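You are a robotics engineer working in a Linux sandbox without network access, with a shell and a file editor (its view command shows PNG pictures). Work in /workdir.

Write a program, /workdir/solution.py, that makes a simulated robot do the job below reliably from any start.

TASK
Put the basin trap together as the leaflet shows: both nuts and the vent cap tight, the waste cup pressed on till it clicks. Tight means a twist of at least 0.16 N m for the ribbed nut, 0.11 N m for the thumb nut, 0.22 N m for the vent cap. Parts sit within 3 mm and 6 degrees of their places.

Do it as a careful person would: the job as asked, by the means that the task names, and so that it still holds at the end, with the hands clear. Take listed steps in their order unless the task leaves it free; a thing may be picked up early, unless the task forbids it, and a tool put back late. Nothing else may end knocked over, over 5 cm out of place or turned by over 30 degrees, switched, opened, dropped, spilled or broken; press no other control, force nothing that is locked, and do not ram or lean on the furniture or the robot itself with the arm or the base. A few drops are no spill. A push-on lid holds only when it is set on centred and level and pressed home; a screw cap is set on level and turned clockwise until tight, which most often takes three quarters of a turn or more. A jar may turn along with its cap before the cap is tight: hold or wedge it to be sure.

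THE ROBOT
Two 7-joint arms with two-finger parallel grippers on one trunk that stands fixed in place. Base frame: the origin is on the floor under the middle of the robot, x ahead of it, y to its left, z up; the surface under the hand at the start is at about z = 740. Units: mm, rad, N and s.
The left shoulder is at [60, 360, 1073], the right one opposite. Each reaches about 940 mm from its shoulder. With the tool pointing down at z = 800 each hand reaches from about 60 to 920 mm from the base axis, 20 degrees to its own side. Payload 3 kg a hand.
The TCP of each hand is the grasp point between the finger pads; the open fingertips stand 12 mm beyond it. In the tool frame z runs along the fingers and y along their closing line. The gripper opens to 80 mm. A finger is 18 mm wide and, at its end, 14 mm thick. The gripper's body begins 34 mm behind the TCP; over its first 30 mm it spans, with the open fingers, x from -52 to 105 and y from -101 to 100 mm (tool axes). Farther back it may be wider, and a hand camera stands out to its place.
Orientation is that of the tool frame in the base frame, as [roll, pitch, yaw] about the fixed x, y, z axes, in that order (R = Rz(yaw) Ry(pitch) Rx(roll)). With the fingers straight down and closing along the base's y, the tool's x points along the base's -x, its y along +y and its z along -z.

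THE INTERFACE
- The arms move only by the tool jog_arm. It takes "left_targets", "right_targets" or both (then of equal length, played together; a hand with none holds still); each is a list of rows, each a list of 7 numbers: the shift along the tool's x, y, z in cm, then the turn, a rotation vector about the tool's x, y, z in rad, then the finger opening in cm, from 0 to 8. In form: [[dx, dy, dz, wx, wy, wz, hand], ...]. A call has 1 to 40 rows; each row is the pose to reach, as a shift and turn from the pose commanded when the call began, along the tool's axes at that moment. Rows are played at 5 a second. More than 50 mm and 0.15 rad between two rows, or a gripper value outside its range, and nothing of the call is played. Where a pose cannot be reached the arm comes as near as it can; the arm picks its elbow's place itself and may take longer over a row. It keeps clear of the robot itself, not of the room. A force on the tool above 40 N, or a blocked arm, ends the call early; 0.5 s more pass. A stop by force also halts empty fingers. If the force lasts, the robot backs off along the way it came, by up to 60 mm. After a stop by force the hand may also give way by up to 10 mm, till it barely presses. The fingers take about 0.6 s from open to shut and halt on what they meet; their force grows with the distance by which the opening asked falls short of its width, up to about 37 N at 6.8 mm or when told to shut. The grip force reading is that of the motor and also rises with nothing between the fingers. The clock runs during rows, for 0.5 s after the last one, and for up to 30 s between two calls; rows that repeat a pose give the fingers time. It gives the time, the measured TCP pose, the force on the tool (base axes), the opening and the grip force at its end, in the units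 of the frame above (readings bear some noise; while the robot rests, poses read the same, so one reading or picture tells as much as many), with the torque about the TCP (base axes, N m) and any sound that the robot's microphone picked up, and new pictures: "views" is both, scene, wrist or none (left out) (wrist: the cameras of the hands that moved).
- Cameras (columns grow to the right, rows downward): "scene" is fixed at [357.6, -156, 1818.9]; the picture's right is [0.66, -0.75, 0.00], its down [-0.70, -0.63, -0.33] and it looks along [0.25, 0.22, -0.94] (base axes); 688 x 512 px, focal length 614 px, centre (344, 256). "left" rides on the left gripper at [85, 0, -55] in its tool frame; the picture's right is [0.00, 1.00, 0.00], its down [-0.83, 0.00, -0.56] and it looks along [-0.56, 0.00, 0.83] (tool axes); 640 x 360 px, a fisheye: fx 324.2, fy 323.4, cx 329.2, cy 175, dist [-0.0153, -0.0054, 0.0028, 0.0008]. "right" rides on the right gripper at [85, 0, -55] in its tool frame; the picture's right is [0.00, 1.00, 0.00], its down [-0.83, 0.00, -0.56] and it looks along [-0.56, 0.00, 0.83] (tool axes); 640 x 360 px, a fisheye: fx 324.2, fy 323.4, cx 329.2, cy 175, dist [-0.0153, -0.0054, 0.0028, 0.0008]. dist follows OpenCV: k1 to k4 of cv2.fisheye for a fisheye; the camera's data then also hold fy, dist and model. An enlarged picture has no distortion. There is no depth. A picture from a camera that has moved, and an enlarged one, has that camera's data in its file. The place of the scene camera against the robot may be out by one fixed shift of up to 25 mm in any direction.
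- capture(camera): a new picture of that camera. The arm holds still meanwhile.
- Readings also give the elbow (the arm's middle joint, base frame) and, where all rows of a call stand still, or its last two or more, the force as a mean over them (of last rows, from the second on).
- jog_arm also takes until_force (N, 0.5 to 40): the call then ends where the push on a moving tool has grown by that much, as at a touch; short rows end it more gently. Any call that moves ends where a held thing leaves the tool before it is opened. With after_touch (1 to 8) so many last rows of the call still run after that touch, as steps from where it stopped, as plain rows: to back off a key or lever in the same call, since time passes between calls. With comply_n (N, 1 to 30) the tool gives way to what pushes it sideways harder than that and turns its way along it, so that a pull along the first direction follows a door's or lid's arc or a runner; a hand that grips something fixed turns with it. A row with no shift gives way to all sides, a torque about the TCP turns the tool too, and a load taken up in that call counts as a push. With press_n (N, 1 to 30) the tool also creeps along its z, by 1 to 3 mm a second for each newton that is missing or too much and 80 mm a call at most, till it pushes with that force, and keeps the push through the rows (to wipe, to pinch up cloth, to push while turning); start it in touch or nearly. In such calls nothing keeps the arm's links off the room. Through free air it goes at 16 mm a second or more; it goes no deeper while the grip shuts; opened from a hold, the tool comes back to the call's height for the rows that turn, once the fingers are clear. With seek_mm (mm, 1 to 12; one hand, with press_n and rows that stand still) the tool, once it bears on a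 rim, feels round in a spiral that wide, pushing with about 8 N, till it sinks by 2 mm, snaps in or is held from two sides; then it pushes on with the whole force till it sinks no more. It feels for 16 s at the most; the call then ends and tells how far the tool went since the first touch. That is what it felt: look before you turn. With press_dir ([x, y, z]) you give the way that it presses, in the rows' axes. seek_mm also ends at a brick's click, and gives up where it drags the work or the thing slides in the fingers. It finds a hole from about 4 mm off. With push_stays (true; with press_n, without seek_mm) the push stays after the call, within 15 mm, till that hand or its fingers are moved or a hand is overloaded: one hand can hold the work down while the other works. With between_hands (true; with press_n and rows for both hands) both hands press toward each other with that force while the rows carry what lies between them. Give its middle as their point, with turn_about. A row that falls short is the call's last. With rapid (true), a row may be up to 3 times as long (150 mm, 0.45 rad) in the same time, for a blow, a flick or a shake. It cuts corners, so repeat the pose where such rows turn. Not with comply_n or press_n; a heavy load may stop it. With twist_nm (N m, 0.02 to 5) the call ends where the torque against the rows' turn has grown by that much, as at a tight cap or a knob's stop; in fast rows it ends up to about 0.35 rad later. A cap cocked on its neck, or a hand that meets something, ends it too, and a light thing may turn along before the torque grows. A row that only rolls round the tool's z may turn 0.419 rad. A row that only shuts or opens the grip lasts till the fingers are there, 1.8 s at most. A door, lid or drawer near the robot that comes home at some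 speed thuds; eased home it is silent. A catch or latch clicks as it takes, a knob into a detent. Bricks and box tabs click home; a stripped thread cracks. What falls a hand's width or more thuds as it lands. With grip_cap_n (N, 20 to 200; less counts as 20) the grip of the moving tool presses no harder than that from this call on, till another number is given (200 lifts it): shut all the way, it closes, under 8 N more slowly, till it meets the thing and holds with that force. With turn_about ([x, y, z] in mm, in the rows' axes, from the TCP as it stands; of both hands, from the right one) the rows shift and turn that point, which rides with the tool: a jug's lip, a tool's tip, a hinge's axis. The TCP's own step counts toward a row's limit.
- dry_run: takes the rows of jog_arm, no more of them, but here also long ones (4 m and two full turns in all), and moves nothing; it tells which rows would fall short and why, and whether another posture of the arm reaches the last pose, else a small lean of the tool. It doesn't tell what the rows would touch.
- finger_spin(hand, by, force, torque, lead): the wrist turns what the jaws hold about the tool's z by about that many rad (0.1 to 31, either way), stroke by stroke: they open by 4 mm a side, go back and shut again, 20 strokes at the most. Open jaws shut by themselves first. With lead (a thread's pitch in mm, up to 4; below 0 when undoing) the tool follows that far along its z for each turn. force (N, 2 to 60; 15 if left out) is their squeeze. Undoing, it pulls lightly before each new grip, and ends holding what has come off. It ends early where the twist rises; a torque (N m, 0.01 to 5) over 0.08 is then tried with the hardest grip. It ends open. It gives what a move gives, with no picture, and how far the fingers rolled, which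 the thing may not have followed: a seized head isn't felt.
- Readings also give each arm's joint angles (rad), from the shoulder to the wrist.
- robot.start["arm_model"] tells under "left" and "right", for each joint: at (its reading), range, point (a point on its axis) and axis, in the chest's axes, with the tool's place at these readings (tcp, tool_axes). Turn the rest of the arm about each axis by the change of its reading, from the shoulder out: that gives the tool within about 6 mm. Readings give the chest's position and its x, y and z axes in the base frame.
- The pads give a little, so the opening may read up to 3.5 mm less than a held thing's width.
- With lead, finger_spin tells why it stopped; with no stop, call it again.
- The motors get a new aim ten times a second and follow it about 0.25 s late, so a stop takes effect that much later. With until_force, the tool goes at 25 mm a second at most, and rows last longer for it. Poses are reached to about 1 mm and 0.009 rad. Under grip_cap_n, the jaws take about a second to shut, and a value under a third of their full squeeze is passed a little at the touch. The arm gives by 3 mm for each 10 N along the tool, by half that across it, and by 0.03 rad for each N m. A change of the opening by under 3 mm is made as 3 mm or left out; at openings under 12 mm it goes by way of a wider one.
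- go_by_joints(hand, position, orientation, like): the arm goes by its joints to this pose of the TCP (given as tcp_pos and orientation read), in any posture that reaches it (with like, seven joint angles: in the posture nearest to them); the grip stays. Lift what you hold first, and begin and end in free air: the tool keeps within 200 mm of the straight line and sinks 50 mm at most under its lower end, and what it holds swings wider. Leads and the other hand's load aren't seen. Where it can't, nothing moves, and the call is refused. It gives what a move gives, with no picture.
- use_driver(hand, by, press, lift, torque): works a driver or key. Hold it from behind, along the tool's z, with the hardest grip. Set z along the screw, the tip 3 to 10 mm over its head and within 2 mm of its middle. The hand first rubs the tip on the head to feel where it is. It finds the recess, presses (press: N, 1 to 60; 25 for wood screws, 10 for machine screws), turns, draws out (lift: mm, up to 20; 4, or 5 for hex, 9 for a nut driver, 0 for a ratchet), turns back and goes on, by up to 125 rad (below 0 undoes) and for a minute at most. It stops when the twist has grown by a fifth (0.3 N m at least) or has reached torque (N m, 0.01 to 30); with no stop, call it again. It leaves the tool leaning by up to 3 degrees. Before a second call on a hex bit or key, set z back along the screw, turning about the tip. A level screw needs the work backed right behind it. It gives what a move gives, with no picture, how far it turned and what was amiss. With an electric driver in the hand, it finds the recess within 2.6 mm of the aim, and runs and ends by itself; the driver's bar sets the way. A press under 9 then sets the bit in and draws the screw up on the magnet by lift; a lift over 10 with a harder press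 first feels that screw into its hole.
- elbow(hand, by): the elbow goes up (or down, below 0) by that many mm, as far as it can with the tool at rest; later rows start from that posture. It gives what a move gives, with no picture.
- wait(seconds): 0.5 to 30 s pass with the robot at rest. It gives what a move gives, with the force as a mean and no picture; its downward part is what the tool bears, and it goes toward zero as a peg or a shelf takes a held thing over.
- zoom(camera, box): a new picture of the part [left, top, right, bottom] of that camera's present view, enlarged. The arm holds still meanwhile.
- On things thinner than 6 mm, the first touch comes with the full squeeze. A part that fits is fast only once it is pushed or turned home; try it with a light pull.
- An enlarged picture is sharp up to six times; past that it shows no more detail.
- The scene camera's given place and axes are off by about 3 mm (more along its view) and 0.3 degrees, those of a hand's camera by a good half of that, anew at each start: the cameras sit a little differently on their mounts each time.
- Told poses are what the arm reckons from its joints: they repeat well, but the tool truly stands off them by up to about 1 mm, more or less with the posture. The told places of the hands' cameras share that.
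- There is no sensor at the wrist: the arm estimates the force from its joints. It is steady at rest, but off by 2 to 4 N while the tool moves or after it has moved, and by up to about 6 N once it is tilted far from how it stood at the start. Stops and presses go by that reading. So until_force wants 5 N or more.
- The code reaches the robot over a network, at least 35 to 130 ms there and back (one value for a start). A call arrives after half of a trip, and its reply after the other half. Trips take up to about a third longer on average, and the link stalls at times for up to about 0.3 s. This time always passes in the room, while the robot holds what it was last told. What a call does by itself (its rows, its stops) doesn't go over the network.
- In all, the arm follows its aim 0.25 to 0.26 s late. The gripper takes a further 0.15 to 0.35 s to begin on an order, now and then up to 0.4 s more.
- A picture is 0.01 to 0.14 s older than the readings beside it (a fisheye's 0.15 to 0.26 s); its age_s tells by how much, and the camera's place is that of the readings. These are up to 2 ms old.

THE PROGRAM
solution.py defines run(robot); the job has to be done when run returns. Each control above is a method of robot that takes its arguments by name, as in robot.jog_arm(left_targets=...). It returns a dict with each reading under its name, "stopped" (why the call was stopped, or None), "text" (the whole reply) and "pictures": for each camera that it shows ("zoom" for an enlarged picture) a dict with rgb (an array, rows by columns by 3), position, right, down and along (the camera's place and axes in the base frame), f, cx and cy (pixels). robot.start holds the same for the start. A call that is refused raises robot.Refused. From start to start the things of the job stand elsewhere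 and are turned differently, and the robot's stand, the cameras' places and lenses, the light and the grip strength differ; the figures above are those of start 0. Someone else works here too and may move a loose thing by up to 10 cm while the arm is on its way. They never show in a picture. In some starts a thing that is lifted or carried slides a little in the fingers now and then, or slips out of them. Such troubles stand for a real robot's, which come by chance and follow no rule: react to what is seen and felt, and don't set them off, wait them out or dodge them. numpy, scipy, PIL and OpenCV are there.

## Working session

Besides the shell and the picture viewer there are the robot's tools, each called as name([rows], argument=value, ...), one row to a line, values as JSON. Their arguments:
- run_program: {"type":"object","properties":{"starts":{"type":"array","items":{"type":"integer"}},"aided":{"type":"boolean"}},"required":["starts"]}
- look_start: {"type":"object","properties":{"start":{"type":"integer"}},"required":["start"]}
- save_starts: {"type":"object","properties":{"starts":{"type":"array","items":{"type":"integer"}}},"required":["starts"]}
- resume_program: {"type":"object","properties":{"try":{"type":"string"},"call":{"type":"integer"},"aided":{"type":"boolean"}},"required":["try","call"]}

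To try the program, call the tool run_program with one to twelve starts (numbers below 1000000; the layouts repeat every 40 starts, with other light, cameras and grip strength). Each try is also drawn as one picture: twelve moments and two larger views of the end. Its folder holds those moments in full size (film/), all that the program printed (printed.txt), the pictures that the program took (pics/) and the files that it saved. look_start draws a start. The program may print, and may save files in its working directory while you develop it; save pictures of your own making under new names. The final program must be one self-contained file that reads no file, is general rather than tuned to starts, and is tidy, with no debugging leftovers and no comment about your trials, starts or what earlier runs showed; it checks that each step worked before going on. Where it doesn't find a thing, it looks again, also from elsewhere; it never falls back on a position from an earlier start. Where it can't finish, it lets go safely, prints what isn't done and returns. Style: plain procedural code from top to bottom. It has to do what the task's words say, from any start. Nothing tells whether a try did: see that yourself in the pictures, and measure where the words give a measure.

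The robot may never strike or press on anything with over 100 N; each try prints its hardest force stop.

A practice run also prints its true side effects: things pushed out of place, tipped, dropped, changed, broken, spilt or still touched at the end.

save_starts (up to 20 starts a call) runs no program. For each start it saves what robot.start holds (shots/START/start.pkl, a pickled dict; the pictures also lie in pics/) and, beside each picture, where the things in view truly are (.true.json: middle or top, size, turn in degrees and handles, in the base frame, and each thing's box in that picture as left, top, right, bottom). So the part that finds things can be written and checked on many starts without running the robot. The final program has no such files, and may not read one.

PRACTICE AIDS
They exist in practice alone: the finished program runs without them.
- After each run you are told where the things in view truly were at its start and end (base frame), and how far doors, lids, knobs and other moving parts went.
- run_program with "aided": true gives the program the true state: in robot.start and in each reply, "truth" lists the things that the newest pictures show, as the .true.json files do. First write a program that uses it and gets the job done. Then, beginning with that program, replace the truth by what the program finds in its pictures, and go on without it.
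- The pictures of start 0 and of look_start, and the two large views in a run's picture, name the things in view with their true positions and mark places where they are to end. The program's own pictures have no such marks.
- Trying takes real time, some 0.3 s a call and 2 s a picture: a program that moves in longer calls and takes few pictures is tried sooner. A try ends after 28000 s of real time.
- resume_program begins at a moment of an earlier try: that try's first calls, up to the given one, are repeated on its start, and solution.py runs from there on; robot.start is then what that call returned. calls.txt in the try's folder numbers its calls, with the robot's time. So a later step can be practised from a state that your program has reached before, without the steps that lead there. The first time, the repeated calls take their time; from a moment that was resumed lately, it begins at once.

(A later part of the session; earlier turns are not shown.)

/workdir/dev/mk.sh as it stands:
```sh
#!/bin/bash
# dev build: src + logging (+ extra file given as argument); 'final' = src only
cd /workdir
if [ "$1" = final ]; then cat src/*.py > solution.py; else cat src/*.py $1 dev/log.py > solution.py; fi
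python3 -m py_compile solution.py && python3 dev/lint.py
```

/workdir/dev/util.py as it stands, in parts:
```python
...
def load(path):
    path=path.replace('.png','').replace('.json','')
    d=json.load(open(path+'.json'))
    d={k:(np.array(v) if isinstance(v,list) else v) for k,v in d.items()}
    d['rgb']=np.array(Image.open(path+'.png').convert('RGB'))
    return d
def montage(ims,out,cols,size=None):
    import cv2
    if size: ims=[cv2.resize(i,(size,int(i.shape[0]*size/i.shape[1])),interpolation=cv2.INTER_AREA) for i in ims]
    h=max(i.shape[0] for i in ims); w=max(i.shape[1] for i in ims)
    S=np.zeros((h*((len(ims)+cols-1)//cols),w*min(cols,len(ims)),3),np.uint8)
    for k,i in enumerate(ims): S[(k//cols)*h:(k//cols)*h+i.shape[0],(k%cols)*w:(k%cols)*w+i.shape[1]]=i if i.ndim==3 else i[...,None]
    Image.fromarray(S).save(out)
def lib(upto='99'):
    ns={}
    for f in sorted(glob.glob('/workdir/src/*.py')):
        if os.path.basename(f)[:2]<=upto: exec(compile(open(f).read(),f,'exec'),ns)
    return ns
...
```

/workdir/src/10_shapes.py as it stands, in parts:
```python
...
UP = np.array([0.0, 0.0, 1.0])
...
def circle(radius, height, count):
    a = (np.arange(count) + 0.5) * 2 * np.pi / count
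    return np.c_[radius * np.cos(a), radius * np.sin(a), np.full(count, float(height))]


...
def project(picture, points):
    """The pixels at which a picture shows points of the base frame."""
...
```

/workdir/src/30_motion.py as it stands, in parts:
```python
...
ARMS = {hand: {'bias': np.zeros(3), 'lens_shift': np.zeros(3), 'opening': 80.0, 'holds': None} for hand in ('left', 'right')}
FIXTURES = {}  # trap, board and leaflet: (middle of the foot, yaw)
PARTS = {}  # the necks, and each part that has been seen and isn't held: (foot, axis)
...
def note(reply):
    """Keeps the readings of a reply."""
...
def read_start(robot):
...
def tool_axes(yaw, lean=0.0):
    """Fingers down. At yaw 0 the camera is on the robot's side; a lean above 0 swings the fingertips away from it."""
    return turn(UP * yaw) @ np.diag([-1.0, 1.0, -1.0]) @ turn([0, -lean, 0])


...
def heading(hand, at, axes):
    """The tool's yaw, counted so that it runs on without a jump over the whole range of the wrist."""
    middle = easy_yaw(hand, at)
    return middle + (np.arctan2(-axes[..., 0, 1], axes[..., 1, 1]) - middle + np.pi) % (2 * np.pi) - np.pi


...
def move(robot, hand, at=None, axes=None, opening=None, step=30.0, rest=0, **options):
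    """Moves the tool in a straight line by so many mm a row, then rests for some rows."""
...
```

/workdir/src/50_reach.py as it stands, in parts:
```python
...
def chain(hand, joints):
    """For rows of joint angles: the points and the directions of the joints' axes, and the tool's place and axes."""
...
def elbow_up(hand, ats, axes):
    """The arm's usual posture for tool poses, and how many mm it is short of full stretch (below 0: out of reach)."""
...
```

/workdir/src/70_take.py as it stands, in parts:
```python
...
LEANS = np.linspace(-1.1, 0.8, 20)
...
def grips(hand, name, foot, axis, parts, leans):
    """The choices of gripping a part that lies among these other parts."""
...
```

```bash
cd /workdir; cut -c1-220 runs/027_start18/log.txt | grep -v "let_go<\|^.*take<fetch" | sed -n 1,230p
```

```text
[0 t0] == survey 
[34 t60]   -> pipe[673, 218, 740]0.67 washer[801, 239, 757]0.67 nut[555, -1, 740]0.43 ring[831, 477, 757]0.68 seat[781, -328, 740]0.72 float[815, -137, 740]0.73 cap[697, -205, 740]0.74 cup[939, 241, 740]0.63 gasket[811, 
[34 t60]   -> {'trap': ([786.0, 71.0], 0.0), 'board': ([813.0, 356.0], -0.14), 'leaflet': ([1092.0, 143.0], 0.0)}
[34 t60] == calibrate left
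[39 t75]   FIT 1 calibrate inlet [791.23 115.93 864.26] d(tool) [-4.3 -3.   0.7] tilt [0.  0.1] up 0 share 0.94 sup 50  
[42 t80]   FIT 2 calibrate inlet [789.51 113.42 864.09] d(tool) [-3.9  2.   0.9] tilt [-0.3  0.3] up 0 share 0.94 sup 47  
[45 t86]   FIT 3 calibrate inlet [786.86 115.2  864.26] d(tool) [0.6 1.  0.7] tilt [-0.2  0. ] up 0 share 0.96 sup 50  
[45 t86]   -> [ 2.06  0.6  -0.8 ]
[45 t86] == calibrate right
[52 t103]   FIT 4 calibrate nut [553.37  -1.75 739.62] d(tool) [-1.6  0.8  0.4] tilt [-0.1  0. ] up 0 share 0.97 sup 74 col 0.89  true [554.0, -3.0, 753.0] tilt 0
[55 t108]   FIT 5 calibrate nut [553.91  -1.3  739.26] d(tool) [0.5 1.  0.7] tilt [0.1 0.1] up 0 share 0.97 sup 77 col 0.90  true [554.0, -3.0, 753.0] tilt 0
[58 t113]   FIT 6 calibrate nut [554.09  -2.01 739.22] d(tool) [ 0.6 -1.2  0.8] tilt [ 0.  -0.3] up 0 share 0.98 sup 79 col 0.93  true [554.0, -3.0, 753.0] tilt 0
[58 t113]   -> [ 0.43  0.08 -0.63]
[64 t128]   FIT 7 measure_necks inlet [789.24 115.59 865.08] d(tool) [-1.8  2.7 -0.1] tilt [-0.1  0.1] up 0 share 0.91 sup 41  
[68 t132]   FIT 8 measure_necks vent [789.65  25.25 885.49] d(tool) [-2.   3.2 -0.5] tilt [-0.1 -0.1] up 0 share 0.98 sup 42  
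[68 t132] == bring seat
[74 t149]   FIT 9 aim_at seat [ 780.57 -329.83  739.79] d(tool) [ 1.7 -0.8  0.2] tilt [0.2 0.1] up 0 share 0.97 sup 60 col 0.93  true [781.0, -330.0, 752.0] tilt 0
[75 t151] take<bring  r [ 780.7 -329.5  780.8] w 46.0 F [ 0.1  2.5 -1.1]  
[76 t152] take<bring  r [ 780.9 -330.2  767.8] w 46.0 F [-1.9  1.6 -1.8] {'until_force': 8} 
[77 t154] take<bring  r [ 780.1 -329.9  767.9] w 30.9 F [-0.5  3.9 -1.2]  
[78 t156] take<bring  r [ 780.5 -330.4  792.4] w 30.9 F [-0.4  2.2 -1. ]  
[81 t162] put_down<bring  r [629.9 -99.9 767.8] w 30.8 F [0.4 1.7 0.2] {'until_force': 6} ['TOUCH']
[83 t166]   -> True
[83 t166] == bring float
[86 t172]   FIT 10 aim_at float [ 814.92 -138.97  739.76] d(tool) [ 1.6 -1.  -0.4] tilt [-22.2  -0.3] up 0 share 0.91 sup 43 col 0.92  true [815.0, -139.0, 756.0] tilt 0
[87 t173] take<bring  r [ 813.1 -140.6  790.7] w 25.7 F [-0.8  2.3 -0.6]  
[88 t175] take<bring  r [ 814.2 -140.4  776.6] w 25.7 F [-0.1  4.2  0.6] {'until_force': 8} 
[89 t176] take<bring  r [ 814.2 -140.4  777.9] w 10.5 F [0.3 2.6 2. ]  
[90 t178] take<bring  r [ 813.3 -140.7  801.2] w 10.5 F [-1.9  2.1  0.3]  
[94 t187] put_down<bring  r [630.5  79.4 777.8] w 10.5 F [-1.6  2.4 -0.2] {'until_force': 6} ['TOUCH']
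[96 t190]   -> True
[96 t190] == bring cap
[100 t201]   FIT 11 aim_at cap [ 697.22 -206.53  739.85] d(tool) [ 1.3 -0.9  0.1] tilt [-0.1 -0.1] up 0 share 0.99 sup 46 col 0.88  true [697.0, -207.0, 761.0] tilt 0
[101 t202] take<bring  r [ 697.4 -206.9  798.9] w 60.5 F [-0.8  2.2 -2.8]  
[102 t204] take<bring  r [ 696.9 -206.3  774.5] w 60.5 F [-1.2  1.1  0.1] {'until_force': 8} 
[103 t206] take<bring  r [ 697.3 -206.6  774.7] w 45.2 F [-0.9  0.3  0.3]  
[104 t208] take<bring  r [ 697.1 -207.5  799.4] w 45.2 F [ 0.2  1.4 -0.5]  
[107 t212] put_down<bring  r [ 631.1 -189.5  774.6] w 45.2 F [ 0.   1.1 -1.3] {'until_force': 6} ['TOUCH']
[109 t216]   -> True
[109 t216] == bring cup
[116 t233]   FIT 12 aim_at cup [936.18 240.14 740.86] d(tool) [-1.7  0.5 -2.5] tilt [36.6  0.2] up 0 share 0.98 sup 123 col 0.92  true [937.0, 240.0, 774.0] tilt 0
[117 t235] take<bring  l [933.7 239.8 825.8] w 71.0 F [-1.   0.2 -1.1]  
[118 t238] take<bring  l [935.8 241.7 791.9] w 71.0 F [-1.1  0.1 -0.7] {'until_force': 8} ['the left forearm leant on something, up to 28 N']
[119 t239] take<bring  l [935.8 241.6 791.9] w 71.0 F [-1.1  0.1 -0.8]  ['the left forearm leant on something, up to 28 N']
[120 t241] take<bring  l [931.1 238.6 828.2] w 71.0 F [ 1.1  1.9 -2.8]  ['the left forearm leant on something, up to 28 N']
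[120 t241] !! TROUBLE in bring the waste cup is not where it should be
[120 t241] !! TROUBLE in make_handy the waste cup is not where it should be
[120 t241] == search cup
[122 t245] travel<look_at  l [856.2 220.3 944.1] w 80.0 F [ 1.8 -0.7 -1.7]  ['left hand out of reach, approached as far as the arm can: row 11 (row 11: the arm is stretched; short by 12.0 mm and 0.122 rad)']
[122 t245] jog_arm REFUSED row 1 steps farther than a row can; nothing moved
[122 t245] == search cup
[124 t247] travel<look_at  l [855.  220.7 953.9] w 80.0 F [ 0.1  0.1 -2. ]  ['left hand out of reach, approached as far as the arm can: row 1 (row 1: the arm is stretched; short by 13.0 mm and 0.105 rad)']
[125 t248] travel<look_at  l [849.  221.  958.3] w 80.0 F [ 0.   1.1 -1.3]  ['left hand out of reach, approached as far as the arm can: row 1 (row 1: the arm is stretched; short by 5.0 mm and 0.052 rad)']
[125 t248] !! TROUBLE in search the left hand did not get through (out of reach)
[125 t248] !! TROUBLE in make_handy the left hand did not get through (out of reach)
[125 t248] == mount pipe
[128 t253]   FIT 13 aim_at pipe [670.52 216.98 738.94] d(tool) [ 0.4 -2.6  1.1] tilt [ 0.1 -0.1] up 0 share 0.99 sup 98 col 0.90  true [671.0, 217.0, 782.0] tilt 0
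[136 t265]   FIT 14 check_load pipe [789.55 113.13 903.74] d(tool) [-1.7 -0.4  0.7] tilt [0.6 0.5] up 1 share 0.91 sup 54 col 0.95  true [790.0, 114.0, 947.0] tilt 0
[137 t265]   FIT 15 set_on inlet [789.22 115.37 865.43] d(tool) [-0.2 -0.1 -0.4] tilt [0.  0.1] up 0 share 0.91 sup 33  
[138 t268] set_on<mount  l [789.8 116.3 943.5] w 31.9 F [1.1 1.1 0.4]  
[139 t270] set_on<mount  l [789.8 116.4 909.4] w 31.9 F [0.  0.1 2.7] {'until_force': 6} 
[141 t274] == in_place left pipe
[145 t278]   FIT 16 in_place pipe [789.3  115.23 834.19] d(tool) [-0.3 -0.1  0.3] tilt [0.3 0.2] up 0 share 0.97 sup 60 col 0.96  true [790.0, 116.0, 877.0] tilt 0
[145 t278]   -> True
[145 t278] == mount washer
[148 t284]   FIT 17 aim_at washer [798.52 239.05 756.4 ] d(tool) [1.9 1.5 0.6] tilt [-0.1 -0.1] up 0 share 0.99 sup 75 col 0.77  true [799.0, 239.0, 761.0] tilt 0
[157 t299]   FIT 18 check_load washer [788.73 115.23 958.83] d(tool) [-0.3 -0.3  0.4] tilt [-0.1 -0.1] up 6 share 0.98 sup 44 col 0.93  true [789.0, 115.0, 964.0] tilt 7
[158 t299]   FIT 19 set_on pipe [789.25 115.77 834.32] d(tool) [-0.2  0.1  0.2] tilt [-0.1  6.3] up 0 share 0.88 sup 35 col 0.96  true [790.0, 116.0, 877.0] tilt 0
[159 t302] set_on<mount  l [803.  122.7 941.6] w 5.1 F [ 1.2 -1.5  0.9]  
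[160 t303] set_on<mount  l [801.6 122.8 936.6] w 5.1 F [-1.2  0.3 -0.3]  
[161 t304] set_on<mount  l [803.9 123.3 937.1] w 5.1 F [-2.   0.4 -0.4]  
[162 t305] set_on<mount  l [804.2 123.2 933.8] w 5.1 F [0.6 0.5 2. ] {'until_force': 6} 
[164 t309] == in_place left washer
[167 t313]   FIT 20 in_place washer [788.81 116.17 857.73] d(tool) [ 0.7 -0.1  7.3] tilt [-0.9 -0.2] up 1 share 0.75 sup 14 col 0.02  true [789.0, 115.0, 917.0] tilt 16
[167 t313]   -> False
[167 t313] !! TROUBLE in mount the blue washer is not where it should be
[167 t313] == mount washer
[167 t313] == search washer
[171 t317]   FIT 21 examine washer [791.39 109.95 857.73] d(tool) [-6.  -0.6  7.3] tilt [27.9  5.7] up 30 share 0.83 sup 19 col 0.25  true [789.0, 115.0, 917.0] tilt 16
[171 t317]   FIT 22 examine washer [786.52 120.19 864.51] d(tool) [ 5.3 -0.4  8.5] tilt [-11.8  -1.6] up 12 share 0.67 sup 8 col 0.02  true [789.0, 115.0, 917.0] tilt 16
[171 t317]   FIT 23 examine washer [791.53 103.84 884.38] d(tool) [-11.5  -3.2  -3.4] tilt [-0.9 20.3] up 21 share 0.58 sup -13 col 0.43  true [789.0, 115.0, 917.0] tilt 16
[171 t317]   FIT 24 examine washer [790.63 109.38 900.36] d(tool) [ -6.2  -1.5 -11.4] tilt [-6.4 -7.8] up 10 share 0.63 sup 3 col 0.87  true [789.0, 115.0, 917.0] tilt 16
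[171 t317]   FIT 25 examine washer [790.16 113.41 908.68] d(tool) [ -2.4  -0.1 -11.7] tilt [ -1.9 -13.1] up 14 share 0.79 sup 25 col 0.92  true [789.0, 115.0, 917.0] tilt 16
[171 t317]   FIT 26 examine washer [789.85 115.25 912.31] d(tool) [-0.6  0.4 -7.3] tilt [ -0.5 -15.6] up 16 share 0.99 sup 52 col 0.93  true [789.0, 115.0, 917.0] tilt 16
[171 t317]   FIT 27 examine washer [789.84 115.25 912.33] d(tool) [-0.6  0.4  0.7] tilt [ -0.5 -15.6] up 16 share 0.99 sup 69 col 0.93  true [789.0, 115.0, 917.0] tilt 16
[171 t317]   FIT 28 examine washer [789.83 115.26 912.33] d(tool) [-0.6  0.3  8.7] tilt [ -0.5 -15.5] up 16 share 0.89 sup 65 col 0.92  true [789.0, 115.0, 917.0] tilt 16
[171 t317]   FIT 29 examine washer [789.39 117.66 916.57] d(tool) [ 1.8  1.  12.4] tilt [  0.2 -18.8] up 19 share 0.63 sup 11 col 0.73  true [789.0, 115.0, 917.0] tilt 16
[171 t317]   FIT 30 examine washer [789.66 112.84 907.19] d(tool) [-2.3 -1.7  5.3] tilt [-13.1  -1.3] up 13 share 0.54 sup -12 col 0.82  true [789.0, 115.0, 917.0] tilt 16
[171 t317]   FIT 31 examine washer [789.56 113.97 908.12] d(tool) [-1.9 -1.3  4.4] tilt [-3.2  0.1] up 3 share 0.52 sup -16 col 0.84  true [789.0, 115.0, 917.0] tilt 16
[171 t317]   FIT 32 examine washer [790.35 114.79 910.16] d(tool) [-2.   0.2  2.3] tilt [  9.7 -11.1] up 15 share 0.48 sup -23 col 0.72  true [789.0, 115.0, 917.0] tilt 16
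[171 t317]   FIT 33 examine washer [789.84 115.23 912.3 ] d(tool) [-1.4  0.6  0.2] tilt [ -0.5 -15.5] up 16 share 0.98 sup 70 col 0.93  true [789.0, 115.0, 917.0] tilt 16
[171 t317]   FIT 34 examine washer [789.84 115.25 912.32] d(tool) [-1.   1.2  0.2] tilt [ -0.5 -15.5] up 16 share 0.99 sup 70 col 0.93  true [789.0, 115.0, 917.0] tilt 16
[171 t317]   FIT 35 examine washer [789.84 115.25 912.32] d(tool) [-0.3  1.2  0.2] tilt [ -0.5 -15.6] up 16 share 0.98 sup 67 col 0.93  true [789.0, 115.0, 917.0] tilt 16
[171 t317]   FIT 36 examine washer [789.84 115.24 912.31] d(tool) [0.2 0.8 0.2] tilt [ -0.5 -15.5] up 16 share 0.99 sup 69 col 0.93  true [789.0, 115.0, 917.0] tilt 16
[171 t317]   FIT 37 examine washer [789.89 111.94 904.82] d(tool) [-2.7 -1.4  7.7] tilt [-7.4 -6.8] up 10 share 0.67 sup 9 col 0.87  true [789.0, 115.0, 917.0] tilt 16
[171 t317]   -> (array([789.84, 115.23, 912.3 ]), array([-0.24, -0.13,  0.96]))
[174 t326] press_down<mount  l [789.2 116.  947.4] w 45.0 F [-1.2  0.5 -1.3]  
[175 t331] press_down<mount  l [789.  115.1 886.7] w 35.0 F [1.9 1.  1.4] {'until_force': 6} ['TOUCH']
[176 t333] press_down<mount  l [788.8 116.7 947.7] w 35.0 F [ 0.7 -0.1 -1.1]  
[180 t340] press_down<mount  l [789.5 115.8 947.9] w 35.0 F [ 1.   1.  -1.9]  
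[181 t346] press_down<mount  l [789.4 115.8 886.8] w 35.0 F [ 0.  -0.8  0. ] {'until_force': 6} ['TOUCH']
[182 t348] press_down<mount  l [788.5 115.5 947.8] w 35.0 F [-0.3  0.7 -0.1]  
[182 t348] == in_place left washer
[186 t354]   FIT 38 in_place washer [789.48 114.3  864.45] d(tool) [-1.3 -0.4  0.6] tilt [-0.1 -0.4] up 0 share 0.98 sup 50 col 0.89  true [790.0, 114.0, 869.0] tilt 0
[186 t354]   -> True
[186 t354] == mount nut
[190 t360]   FIT 39 aim_at nut [553.57  -2.61 739.6 ] d(tool) [-1.4 -1.7  0.4] tilt [ 0.  -0.3] up 0 share 0.94 sup 63 col 0.93  true [554.0, -3.0, 753.0] tilt 0
[198 t372]   FIT 40 check_load nut [789.96 114.78 958.84] d(tool) [-1.   0.2  0.7] tilt [ 0.9 -0.2] up 1 share 0.89 sup 46 col 0.91  true [790.0, 115.0, 972.0] tilt 0
[199 t372]   FIT 41 set_on pipe [789.39 114.47 834.19] d(tool) [-1.4 -0.3  0.3] tilt [ 0.1 -0.1] up 0 share 0.96 sup 30 col 0.97  true [790.0, 115.0, 877.0] tilt 0
[200 t374] set_on<mount  l [789.2 115.5 952.8] w 51.0 F [ 0.6  1.  -1.8]  
[201 t379] set_on<mount  l [789.5 114.7 891.3] w 51.0 F [1.8 0.3 0.2] {'until_force': 6} ['TOUCH']
[202 t395] spin<set_on finger_spin l [789.9 115.  889.8] w 65.0 F [ 1.1 -1.1 -0.7] {'by': 3, 'torque': 0.3, 'lead': 3} ['fingers rolled: 3.002', 'strokes: 3']
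[208 t404]   FIT 42 screw_tight nut [789.26 115.43 859.45] d(tool) [0.9 0.3 1.1] tilt [ 0.  -0.1] up 0 share 0.67 sup 13 col 0.95  true [790.0, 115.0, 872.0] tilt 0
[209 t406] screw_tight<finish  l [789.  115.7 924.8] w 66.0 F [ 0.4 -0.4 -1.1]  
[210 t410] screw_tight<finish  l [790.2 115.  886.6] w 66.0 F [ 0.  -0.2 -1.1] {'until_force': 5} ['TOUCH']
[211 t472] spin<screw_tight finger_spin l [790.2 115.3 886.6] w 75.8 F [-1.   0.7 -1.7] {'by': 20, 'torque': 0.3} ['fingers rolled: 15.359', 'strokes: 6']
[212 t499] spin<screw_tight finger_spin l [789.8 115.1 886.8] w 74.8 F [-1.2 -0.8 -0.6] {'by': 20, 'torque': 0.3} ['fingers rolled: 1.239', 'strokes: 3', 'stopped: the twist at the wrist rose to the torque asked for']
[213 t500] screw_tight<finish  l [789.8 115.1 886.8] w 74.8 F [-1.2 -0.8 -0.5]  
[214 t502] screw_tight<finish  l [789.1 113.8 934.5] w 74.8 F [ 0.7  1.9 -1.2]  
[214 t502] == in_place left nut
[218 t506]   FIT 43 in_place nut [789.53 114.83 850.73] d(tool) [-0.8 -0.1  0.8] tilt [1.1 0.3] up 1 share 0.79 sup 26 col 0.96  true [790.0, 115.0, 864.0] tilt 0
[218 t506]   -> True
[218 t506] == mount ring
[222 t513]   FIT 44 aim_at ring [829.33 476.84 756.57] d(tool) [1.1 1.3 0.4] tilt [0.1 0. ] up 0 share 0.99 sup 81 col 0.92  true [830.0, 477.0, 759.0] tilt 0
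[231 t529]   FIT 45 check_load ring [789.73  25.14 924.81] d(tool) [-0.3 -0.3  0.4] tilt [0.3 0.4] up 6 share 0.98 sup 57 col 0.82  true [790.0, 25.0, 928.0] tilt 6
[232 t529]   FIT 46 set_on vent [789.26  24.97 885.3 ] d(tool) [-0.1 -0.4 -0.4] tilt [0.2 6.3] up 0 share 0.88 sup 54  
[233 t532] set_on<mount  l [805.3  31.4 907.9] w 5.5 F [1.5 0.7 0.2]  
[234 t533] set_on<mount  l [806.2  31.2 903.5] w 5.5 F [0.5 1.2 0.3]  
[235 t534] set_on<mount  l [807.5  32.  903.4] w 5.5 F [-2.4  0.4  0.8]  
[236 t535] set_on<mount  l [808.   31.6 900.2] w 5.5 F [-2.3  0.   2.8] {'until_force': 6} 
[238 t539] == in_place left ring
[241 t542]   FIT 47 in_place ring [790.03  25.28 867.53] d(tool) [-0.1  0.4 -0.5] tilt [0.1 0.2] up 0 share 0.92 sup 46 col 0.87  true [791.0, 26.0, 870.0] tilt 0
[241 t542]   -> True
[241 t542] == mount seat
[244 t547]   FIT 48 aim_at seat [629.26 -98.84 740.6 ] d(tool) [ 1.2 -0.8 -0.6] tilt [-0.1  0.1] up 0 share 0.97 sup 63 col 0.96  true [630.0, -99.0, 752.0] tilt 0
[252 t560]   FIT 49 check_load seat [788.35  25.8  923.62] d(tool) [ 0.1 -0.1  0.4] tilt [0.3 0.3] up 1 share 1.00 sup 52 col 0.93  true [789.0, 26.0, 935.0] tilt 0
[253 t560]   FIT 50 set_on vent [789.18  24.98 885.41] d(tool) [-0.1 -0.5 -0.4] tilt [-0.2 -0.2] up 0 share 0.84 sup 45  
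[254 t562] set_on<mount  l [791.4  24.7 916.4] w 30.7 F [ 1.2  1.6 -1.3]  
[255 t564] set_on<mount  l [790.2  25.1 911.1] w 30.7 F [ 0.4  0.8 -0.3] {'until_force': 6} ['TOUCH']
[256 t566] set_on<mount  l [788.6  25.8 953.2] w 30.7 F [-0.7  0.9 -0.4]  
[257 t566]   FIT 51 check_load seat [788.16  25.48 925.06] d(tool) [-0.2  0.1 -0. ] tilt [0.4 0.2] up 1 share 1.00 sup 50 col 0.94  true [789.0, 26.0, 937.0] tilt 0
[258 t566]   FIT 52 set_on vent [789.22  24.78 885.42] d(tool) [-0.3 -0.6 -0.4] tilt [-0.2  0. ] up 0 share 0.85 sup 46  
[259 t569] set_on<mount  l [792.   24.1 916.7] w 30.7 F [-0.5  0.5 -0.2]  
[260 t571] set_on<mount  l [791.   24.5 912.6] w 30.7 F [-0.3  1.3 -0.2] {'until_force': 6} ['TOUCH']
[261 t573] set_on<mount  l [789.3  24.8 952.2] w 30.7 F [ 1.6 -1.9 -0.7]  
[262 t573]   FIT 53 check_load seat [788.95  24.74 924.16] d(tool) [ 0.   0.1 -0.1] tilt [0.5 0.2] up 0 share 0.99 sup 50 col 0.93  true [790.0, 25.0, 936.0] tilt 0
[263 t573]   FIT 54 set_on vent [789.19  24.92 885.5 ] d(tool) [-0.1 -0.5 -0.5] tilt [0.1 0.3] up 0 share 0.83 sup 44  
[264 t576] set_on<mount  l [788.9  26.2 916.9] w 30.7 F [-1.2  0.   1.3]  
[265 t577] set_on<mount  l [790.   26.  899.6] w 30.7 F [-0.5  0.6  3.9] {'until_force': 6} 
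[267 t582] Traceback (most recent call last):
  File "solution.py", line 1685, in run
    try: _run(_Spy(robot))
         ~~~~^^^^^^^^^^^^^
  File "solution.py", line 1601, in run
    if not persist(robot, 8, mount, name):
           ~~~~~~~^^^^^^^^^^^^^^^^^^^^^^^
  File "solution.py", line 1586, in persist
    job(robot, *args)
    ~~~^^^^^^^^^^^^^^
  File "solution.py", line 1673, in wrapped
    try: r=fn(*a,**k)
           ~~^^^^^^^^
  File "solution.py", line 1569, in mount
    if not finish(robot, name):
           ~~~~~~^^^^^^^^^^^^^
  File "solution.py", line 1544, in finish
    hand = nearest_hand(name)
  File "solution.py", line 1539, in nearest_hand
    return min(viewpoints(name, home_of(name)), key=lambda hand: np.linalg.norm(ARMS[hand]['at'] - home_of(name)))
ValueError: min() iterable argument is empty
```

View /workdir/runs/027_start18/film.png

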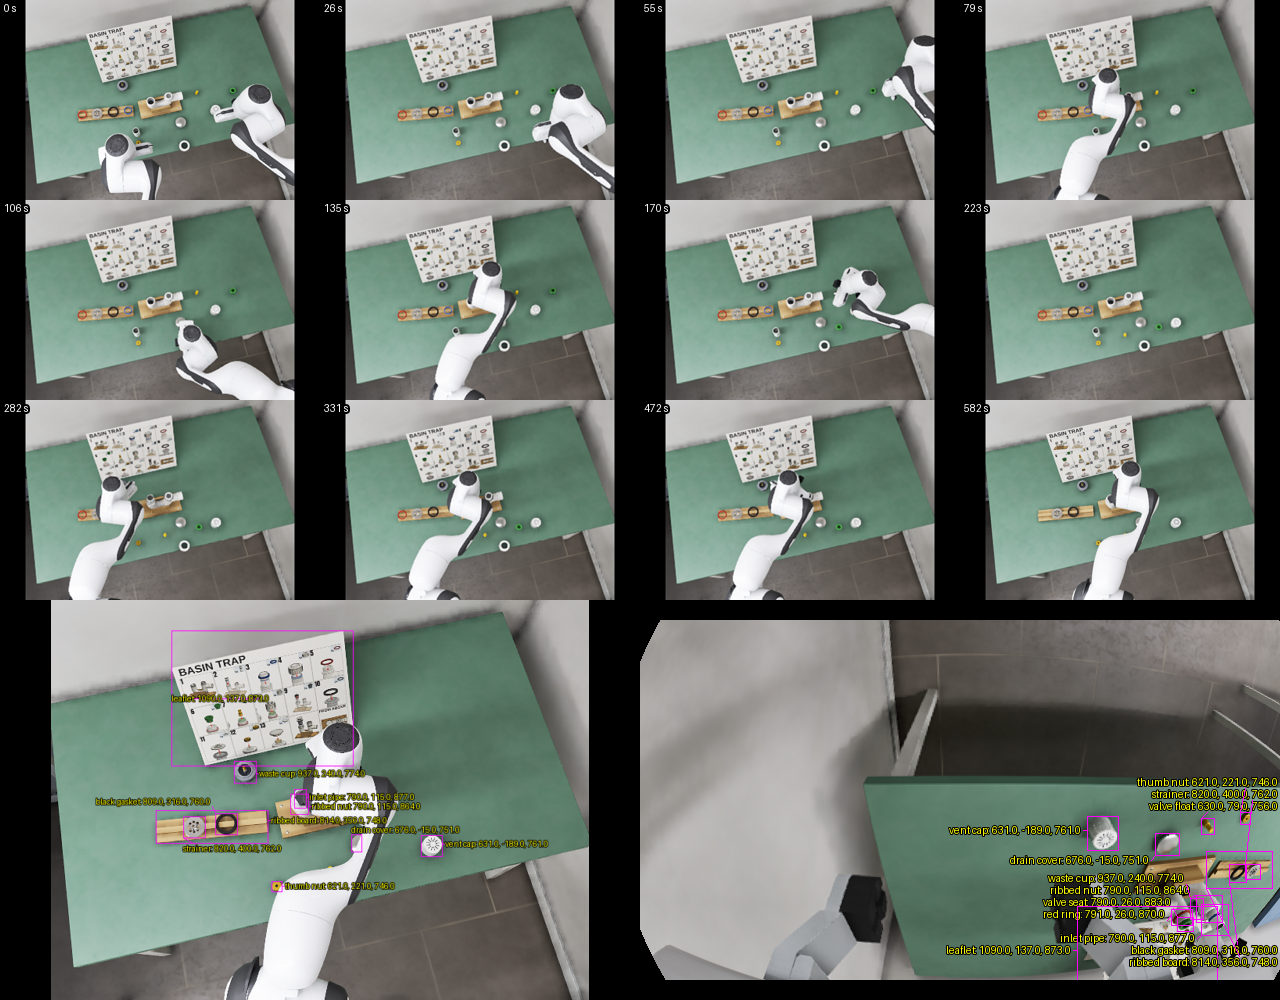

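```bash
cd /workdir && ls runs/027_start18 | grep -v "^fit_\|^view_"; sed -n '114,126p' runs/027_start18/calls.txt | cut -c1-700; ls runs/027_start18/pics | head -50 | tr '\n' ' '
```

```text
calls.txt
film
film.png
log.txt
pics
printed.txt
solution.py
state_125.pkl
state_145.pkl
state_167.pkl
state_186.pkl
state_218.pkl
state_241.pkl
114 231.5 s jog_arm
115 232.9 s jog_arm
116 233.1 s zoom
117 234.6 s jog_arm
118 237.5 s jog_arm
119 239.0 s jog_arm
120 240.8 s jog_arm
121 241.7 s jog_arm
122 244.8 s jog_arm
123 246.1 s jog_arm
124 247.1 s jog_arm
125 248.2 s jog_arm
126 251.4 s jog_arm
000_left.json 000_left.png 000_right.json 000_right.png 000_scene.json 000_scene.png 008_left.json 008_left.png 012_left.json 012_left.png 019_right.json 019_right.png 022_right.json 022_right.png 029_left.json 029_left.png 032_left.json 032_left.png 039_right.json 039_right.png 042_right.json 042_right.png 049_zoom.json 049_zoom.png 053_zoom.json 053_zoom.png 057_zoom.json 057_zoom.png 066_zoom.json 066_zoom.png 070_zoom.json 070_zoom.png 074_zoom.json 074_zoom.png 082_zoom.json 082_zoom.png 086_zoom.json 086_zoom.png 094_zoom.json 094_zoom.png 109_zoom.json 109_zoom.png 125_zoom.json 125_zoom.png 143_zoom.json 143_zoom.png 158_zoom.json 158_zoom.png 167_zoom.json 167_zoom.png 
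```

```bash
cd /workdir && cat runs/027_start18/pics/167_zoom.json | head -c 900; echo; python3 - <<'EOF'
import sys,pickle; sys.path.insert(0,'dev')
from util import *
L=lib('80'); globals().update(L)
np.set_printoptions(suppress=True,linewidth=220,precision=2)
s=pickle.load(open('runs/027_start18/state_125.pkl','rb'))
for h in ARMS: ARMS[h].update(s['ARMS'][h])
FIXTURES.update(s['FIXTURES']); PARTS.update(s['PARTS'])
print(ARMS['left']['joints'],ARMS['left']['at'],ARMS['left']['model']['range'].T)
print(chain('left',ARMS['left']['joints'][None])[0][0])
foot=np.array([936.2,240.1,740])
G=[g for g in grips('left','cup',foot,UP,PARTS,LEANS) if g.ease>=0]
for g in sorted(G,key=lambda g:-g.ease)[:60:3]:
    j,sp=elbow_up('left',g.at[None],g.axes[None]); P=chain('left',j)[0][0]
    print('%.1f'%g.ease,'yaw %.2f lean %.2f'%(heading('left',g.at,g.axes),-np.arcsin(g.axes[2,0])),g.at,j[0],sp,'elbow',P[3].round(),'wrist',P[4].round())
EOF
```

```text
{"position": [751.2, 190.5, 1033.3], "right": [0.894, 0.4481, 0.0005], "down": [0.3701, -0.7391, 0.5629], "along": [0.2525, -0.503, -0.8265], "f": 787.5, "cx": 333.6, "cy": 117.4, "age_s": 0.221}
[ 0.16  1.25  0.51  0.45 -0.96  1.58 -1.4 ] [849.  221.  958.3] [[-2.86 -1.73 -2.86  0.1  -2.86 -0.58 -3.65]
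 [ 2.86  1.73  2.86  3.04  2.86  3.12  2.08]]
[[  59.86  359.92 1073.2 ]
 [  59.86  359.92 1073.2 ]
 [ 355.55  311.1  1173.46]
 [ 371.48  267.59 1105.2 ]
 [ 746.49  159.69 1149.54]
 [ 746.49  159.69 1149.54]
 [ 838.89  176.47 1047.68]]
16.6 yaw -3.02 lean -0.70 [933.64 239.79 783.21] [ 0.24  1.4  -0.21  0.81 -0.16  0.29 -2.62] [10.38] elbow [ 380.  300. 1049.] wrist [738. 261. 892.]
16.0 yaw -2.82 lean -0.70 [933.75 239.29 783.21] [ 0.28  1.44 -0.29  0.71 -0.27  0.43 -2.29] [5.22] elbow [ 378.  295. 1037.] wrist [744. 246. 904.]
15.4 yaw -3.42 lean -0.60 [934.03 240.72 783.23] [ 0.1   1.42  0.08  0.72  0.07  0.42 -3.39] [5.61] elbow [ 383.  322. 1041.] wrist [748. 271. 906.]
13.5 yaw -0.22 lean 0.60 [934.   240.6  783.23] [ 0.11  1.41  0.05  0.73  0.04  0.41 -0.15] [6.05] elbow [ 382.  320. 1042.] wrist [747. 269. 905.]
12.6 yaw -3.02 lean -0.80 [933.35 239.76 783.03] [ 0.28  1.4  -0.31  0.87 -0.18  0.14 -2.51] [14.21] elbow [ 379.  294. 1049.] wrist [731. 268. 876.]
```

```bash
cd /workdir && python3 - <<'EOF'
import sys,pickle; sys.path.insert(0,'dev')
from util import *; import cv2
L=lib('80'); globals().update(L)
np.set_printoptions(suppress=True,linewidth=220,precision=2)
ims=[]
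for i in (0,7,18,11):
    class R: start=pickle.load(open('shots/%d/start.pkl'%i,'rb'))
    read_start(R); pic=R.start['pictures']['scene']; im=cv2.resize(pic['rgb'],None,fx=2,fy=2)
    for h in ARMS:
        P,D,at,ax=chain(h,ARMS[h]['joints'][None]); P=P[0]; D=D[0]
        if i==0: print(h,D[5],D[4],D[3],P[2:5])
        def dot(p,c,r=4): u=project(pic,p)*2; cv2.circle(im,(int(u[0]),int(u[1])),r,c,-1)
        for s in range(0,400,50):
            dot(P[4]-D[4]*s*np.sign(D[4]@(P[4]-P[3])),(255,0,0))
            if s<260:
              for y in (50,100,130): dot(P[4]-D[4]*s*np.sign(D[4]@(P[4]-P[3]))+D[5]*y,(0,0,255),3); dot(P[4]-D[4]*s*np.sign(D[4]@(P[4]-P[3]))-D[5]*y,(0,200,0),3)
    ims.append(im[450:,:])
montage(ims,'pics/m.png',2,1000)
EOF
```

```text
left [0.05 1.   0.  ] [-0.85  0.04  0.53] [0.05 1.   0.01] [[ -10.45  361.6  1381.  ]
 [  69.94  357.44 1399.4 ]
 [ 439.03  339.84 1266.31]]
right [-0.35  0.94 -0.  ] [ 0.79  0.3  -0.53] [-0.35  0.94  0.  ] [[  66.73 -357.99 1388.89]
 [ 143.9  -328.83 1387.22]
 [ 489.72 -197.91 1254.9 ]]
```

View /workdir/pics/m.png

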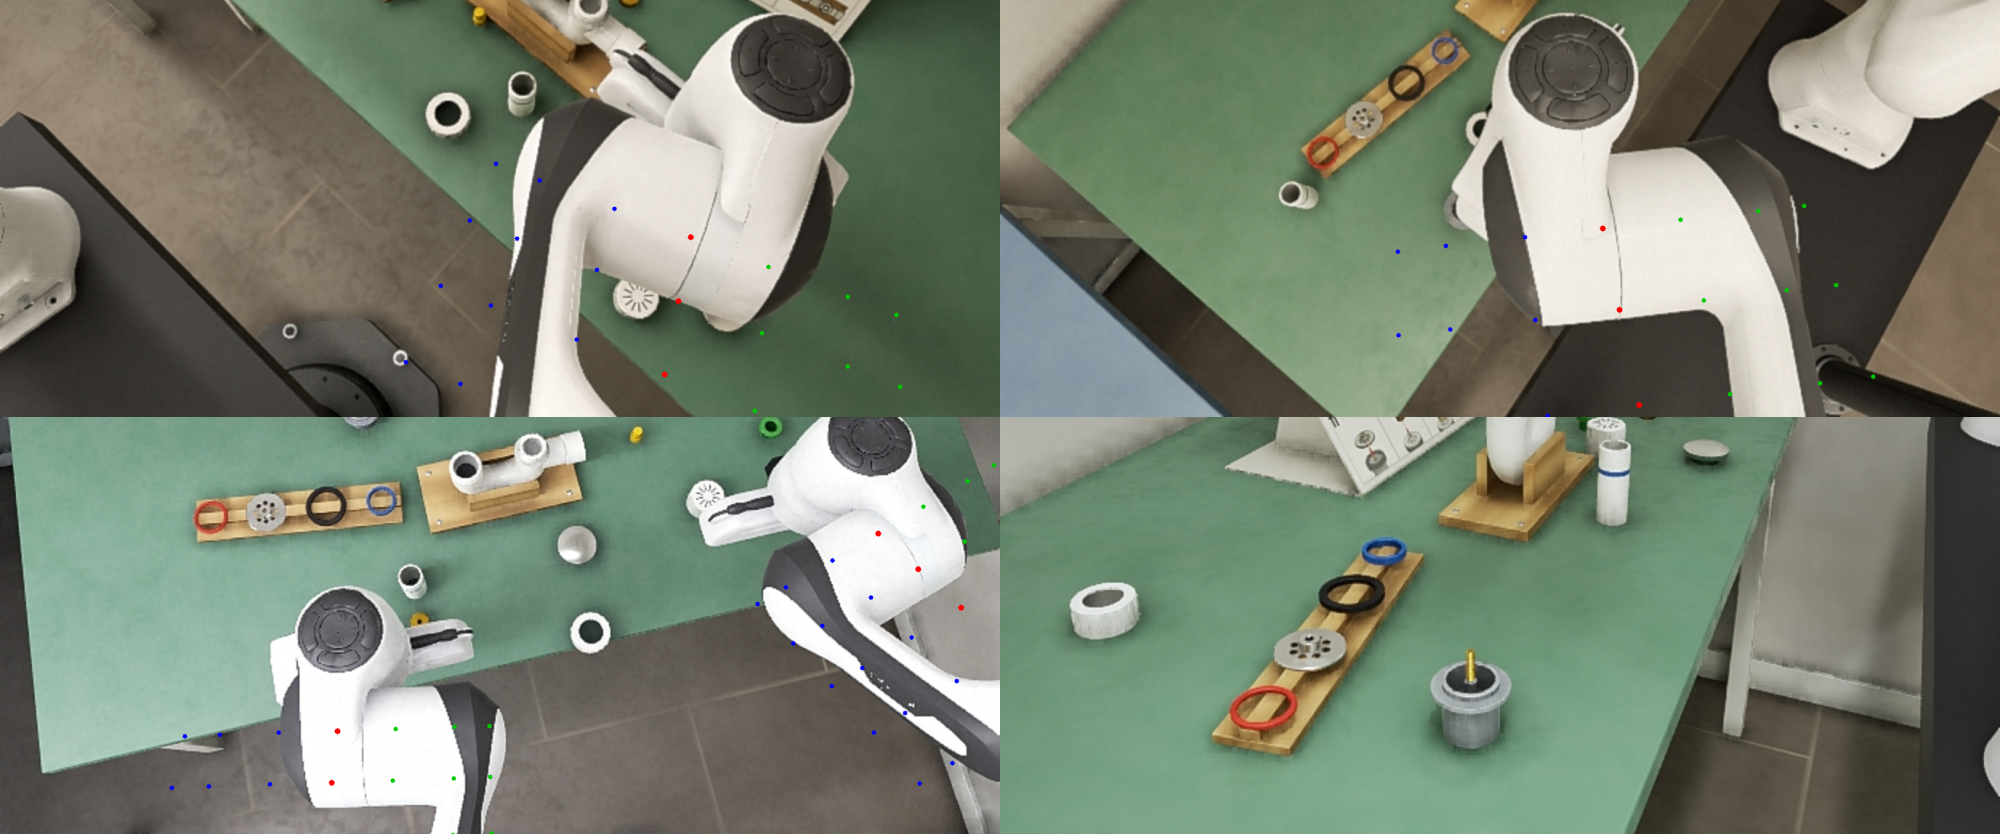

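```bash
cd /workdir && cat > /tmp/extra.py <<'EOF'

def run(robot):
    read_start(robot)
    def raw(hand,d,n=1,rest=2,**k):
        a=ARMS[hand]; v=np.array(d,float)@tool_axes(0)/10
        rows=[[*(v*(i+1)/n),0,0,0,8] for i in range(n)]+[[*v,0,0,0,8]]*rest
        note(robot.jog_arm(**{hand+'_targets':[[float(x) for x in r] for r in rows]},**k))
    for P in ([785,30,990],[560,100,990]):
        P=np.array(P,float); move(robot,'left',P,tool_axes(0),rest=3); a=ARMS['left']; C=np.zeros(3); B=a['at'].copy()
        print('at',a['at'],a['joints'])
        seq=[((0,0,-30),3,2),((0,0,30),3,2),((0,0,-30),3,2),((0,0,0),1,5),((0,0,30),3,2),((0,0,-30),10,2),((0,0,-5),2,2),((0,0,-5),2,2),((0,0,-5),2,0)]
        seq+=[((-.5,0,0),1,2)]*4+[((.5,0,0),1,2)]*5+[((0,.5,0),1,2)]*3+[((0,-.5,0),1,2)]*4+[((0,0,45),3,2)]
        for d,n,rest in seq:
            raw('left',d,n,rest); C+=d
            print(d,n,rest,'cmd',C,'meas-cmd',a['at']-B-C,'tilt',np.round(1000*Rotation.from_matrix(a['axes']@tool_axes(0).T).as_rotvec()),a['force'])
EOF
dev/mk.sh /tmp/extra.py
```

```text
unused: []
longest line 151
```

run_program(starts=[18], aided=true)

```text
start 18: the program ran to its end; ended at 82 s after 54 calls; force stops 0; side effects: none; picture: runs/028_start18/film.png
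truly, at the start (base frame, mm): inlet pipe middle [671.0, 218.0, 782.0], turned 87.0 degrees; blue washer middle [799.0, 239.0, 761.0], turned -97.0 degrees; red ring middle [830.0, 477.0, 759.0], turned -97.0 degrees; valve seat middle [781.0, -330.0, 752.0], turned -177.0 degrees; valve float middle [815.0, -139.0, 756.0], turned 96.0 degrees; black gasket middle [809.0, 316.0, 760.0], turned -97.0 degrees; strainer middle [820.0, 400.0, 762.0], turned -97.0 degrees; drain cover middle [676.0, -15.0, 751.0], turned -148.0 degrees; ribbed nut middle [554.0, -3.0, 753.0], turned 164.0 degrees; vent cap middle [697.0, -207.0, 761.0], turned -58.0 degrees; waste cup middle [937.0, 240.0, 774.0], turned 176.0 degrees; thumb nut middle [621.0, 221.0, 746.0], turned 55.0 degrees; ribbed board middle [814.0, 356.0, 748.0], turned -97.0 degrees
truly, at the end (base frame, mm): inlet pipe middle [671.0, 218.0, 782.0], turned 87.0 degrees; blue washer middle [799.0, 239.0, 761.0], turned -97.0 degrees; red ring middle [830.0, 477.0, 759.0], turned -97.0 degrees; valve seat middle [781.0, -330.0, 752.0], turned -177.0 degrees; valve float middle [815.0, -139.0, 756.0], turned 96.0 degrees; black gasket middle [809.0, 316.0, 760.0], turned -97.0 degrees; strainer middle [820.0, 400.0, 762.0], turned -97.0 degrees; drain cover middle [676.0, -15.0, 751.0], turned -148.0 degrees; ribbed nut middle [554.0, -3.0, 753.0], turned 164.0 degrees; vent cap middle [697.0, -207.0, 761.0], turned -58.0 degrees; waste cup middle [937.0, 240.0, 774.0], turned 176.0 degrees; thumb nut middle [621.0, 221.0, 746.0], turned 55.0 degrees; ribbed board middle [814.0, 356.0, 748.0], turned -97.0 degrees
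 -0.2  1.7]
(0, 0, 30) 3 2 cmd [0. 0. 0.] meas-cmd [-0.3  0.  -0.3] tilt [-0. -0.  1.] [-0.2  1.4  0.5]
(0, 0, -30) 3 2 cmd [  0.   0. -30.] meas-cmd [-0.1  0.   0.4] tilt [-0. -0.  1.] [ 0.4 -0.3  1.1]
(0, 0, 0) 1 5 cmd [  0.   0. -30.] meas-cmd [0.  0.  0.5] tilt [-0. -0.  1.] [ 0.4 -0.3  1.2]
(0, 0, 30) 3 2 cmd [0. 0. 0.] meas-cmd [-0.2  0.   0.5] tilt [-0. -0.  1.] [ 0.3 -0.6 -1. ]
(0, 0, -30) 10 2 cmd [  0.   0. -30.] meas-cmd [-0.1 -0.3  0. ] tilt [-0. -0.  1.] [0.2 0.3 0.7]
(0, 0, -5) 2 2 cmd [  0.   0. -35.] meas-cmd [-0.1 -0.3  0.5] tilt [-0. -0.  1.] [-0.9 -0.2  0.8]
(0, 0, -5) 2 2 cmd [  0.   0. -40.] meas-cmd [-0.2 -0.3  0. ] tilt [-0. -0.  1.] [-0.8  0.7 -0.4]
(0, 0, -5) 2 0 cmd [  0.   0. -45.] meas-cmd [ 0.1 -0.5  0.4] tilt [-0. -0.  1.] [ 0.7 -0.6  0.1]
(-0.5, 0, 0) 1 2 cmd [ -0.5   0.  -45. ] meas-cmd [-0.5 -0.3  0.5] tilt [-0. -0.  1.] [ 0.7 -1.1 -0.2]
(-0.5, 0, 0) 1 2 cmd [ -1.   0. -45.] meas-cmd [ 0.  -0.3  0.4] tilt [-0. -0.  1.] [ 0.8 -1.1 -0.2]
(-0.5, 0, 0) 1 2 cmd [ -1.5   0.  -45. ] meas-cmd [-0.4  0.1  0.5] tilt [-0. -0.  1.] [ 0.  -0.5 -1.5]
(-0.5, 0, 0) 1 2 cmd [ -2.   0. -45.] meas-cmd [0.1 0.1 0.4] tilt [-0. -0.  1.] [ 0.  -0.4 -1.4]
(0.5, 0, 0) 1 2 cmd [ -1.5   0.  -45. ] meas-cmd [-0.4  0.1  0.4] tilt [-0. -0.  1.] [ 0.  -0.4 -1.5]
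(0.5, 0, 0) 1 2 cmd [ -1.   0. -45.] meas-cmd [ 0.2 -0.3  0.5] tilt [-0. -0.  1.] [ 0.4  0.9 -0.5]
(0.5, 0, 0) 1 2 cmd [ -0.5   0.  -45. ] meas-cmd [-0.3 -0.3  0.5] tilt [-0. -0.  1.] [ 0.4  0.9 -0.5]
(0.5, 0, 0) 1 2 cmd [  0.   0. -45.] meas-cmd [ 0.  -0.3  0.5] tilt [-0. -0.  1.] [-0.3 -0.1  0.1]
(0.5, 0, 0) 1 2 cmd [  0.5   0.  -45. ] meas-cmd [-0.5 -0.3  0.5] tilt [-0. -0.  1.] [-0.3  0.   0. ]
(0, 0.5, 0) 1 2 cmd [  0.5   0.5 -45. ] meas-cmd [-0.1  0.   0.6] tilt [-0. -0.  1.] [-1.  -0.8 -0.6]
(0, 0.5, 0) 1 2 cmd [  0.5   1.  -45. ] meas-cmd [-0.1 -0.5  0.5] tilt [-0. -0.  1.] [-1.  -0.8 -0.6]
(0, 0.5, 0) 1 2 cmd [  0.5   1.5 -45. ] meas-cmd [0.3 0.1 0.4] tilt [-0. -0.  1.] [-0.6 -1.2 -0.8]
(0, -0.5, 0) 1 2 cmd [  0.5   1.  -45. ] meas-cmd [-0.1 -0.7  0.1] tilt [-0. -0.  1.] [-0.5 -0.9 -0.8]
(0, -0.5, 0) 1 2 cmd [  0.5   0.5 -45. ] meas-cmd [-0.1 -0.2  0.2] tilt [-0. -0.  1.] [-0.5 -1.  -0.9]
(0, -0.5, 0) 1 2 cmd [  0.5   0.  -45. ] meas-cmd [-0.6 -0.6  0.5] tilt [-0. -0.  1.] [-0.8 -0.3 -0.8]
(0, -0.5, 0) 1 2 cmd [  0.5  -0.5 -45. ] meas-cmd [-0.6 -0.1  0.5] tilt [-0. -0.  1.] [-0.9 -0.2 -0.9]
(0, 0, 45) 3 2 cmd [ 0.5 -0.5  0. ] meas-cmd [-0.5  0.1  0.4] tilt [-0. -0.  1.] [-0.1 -0.1  0.6]
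```

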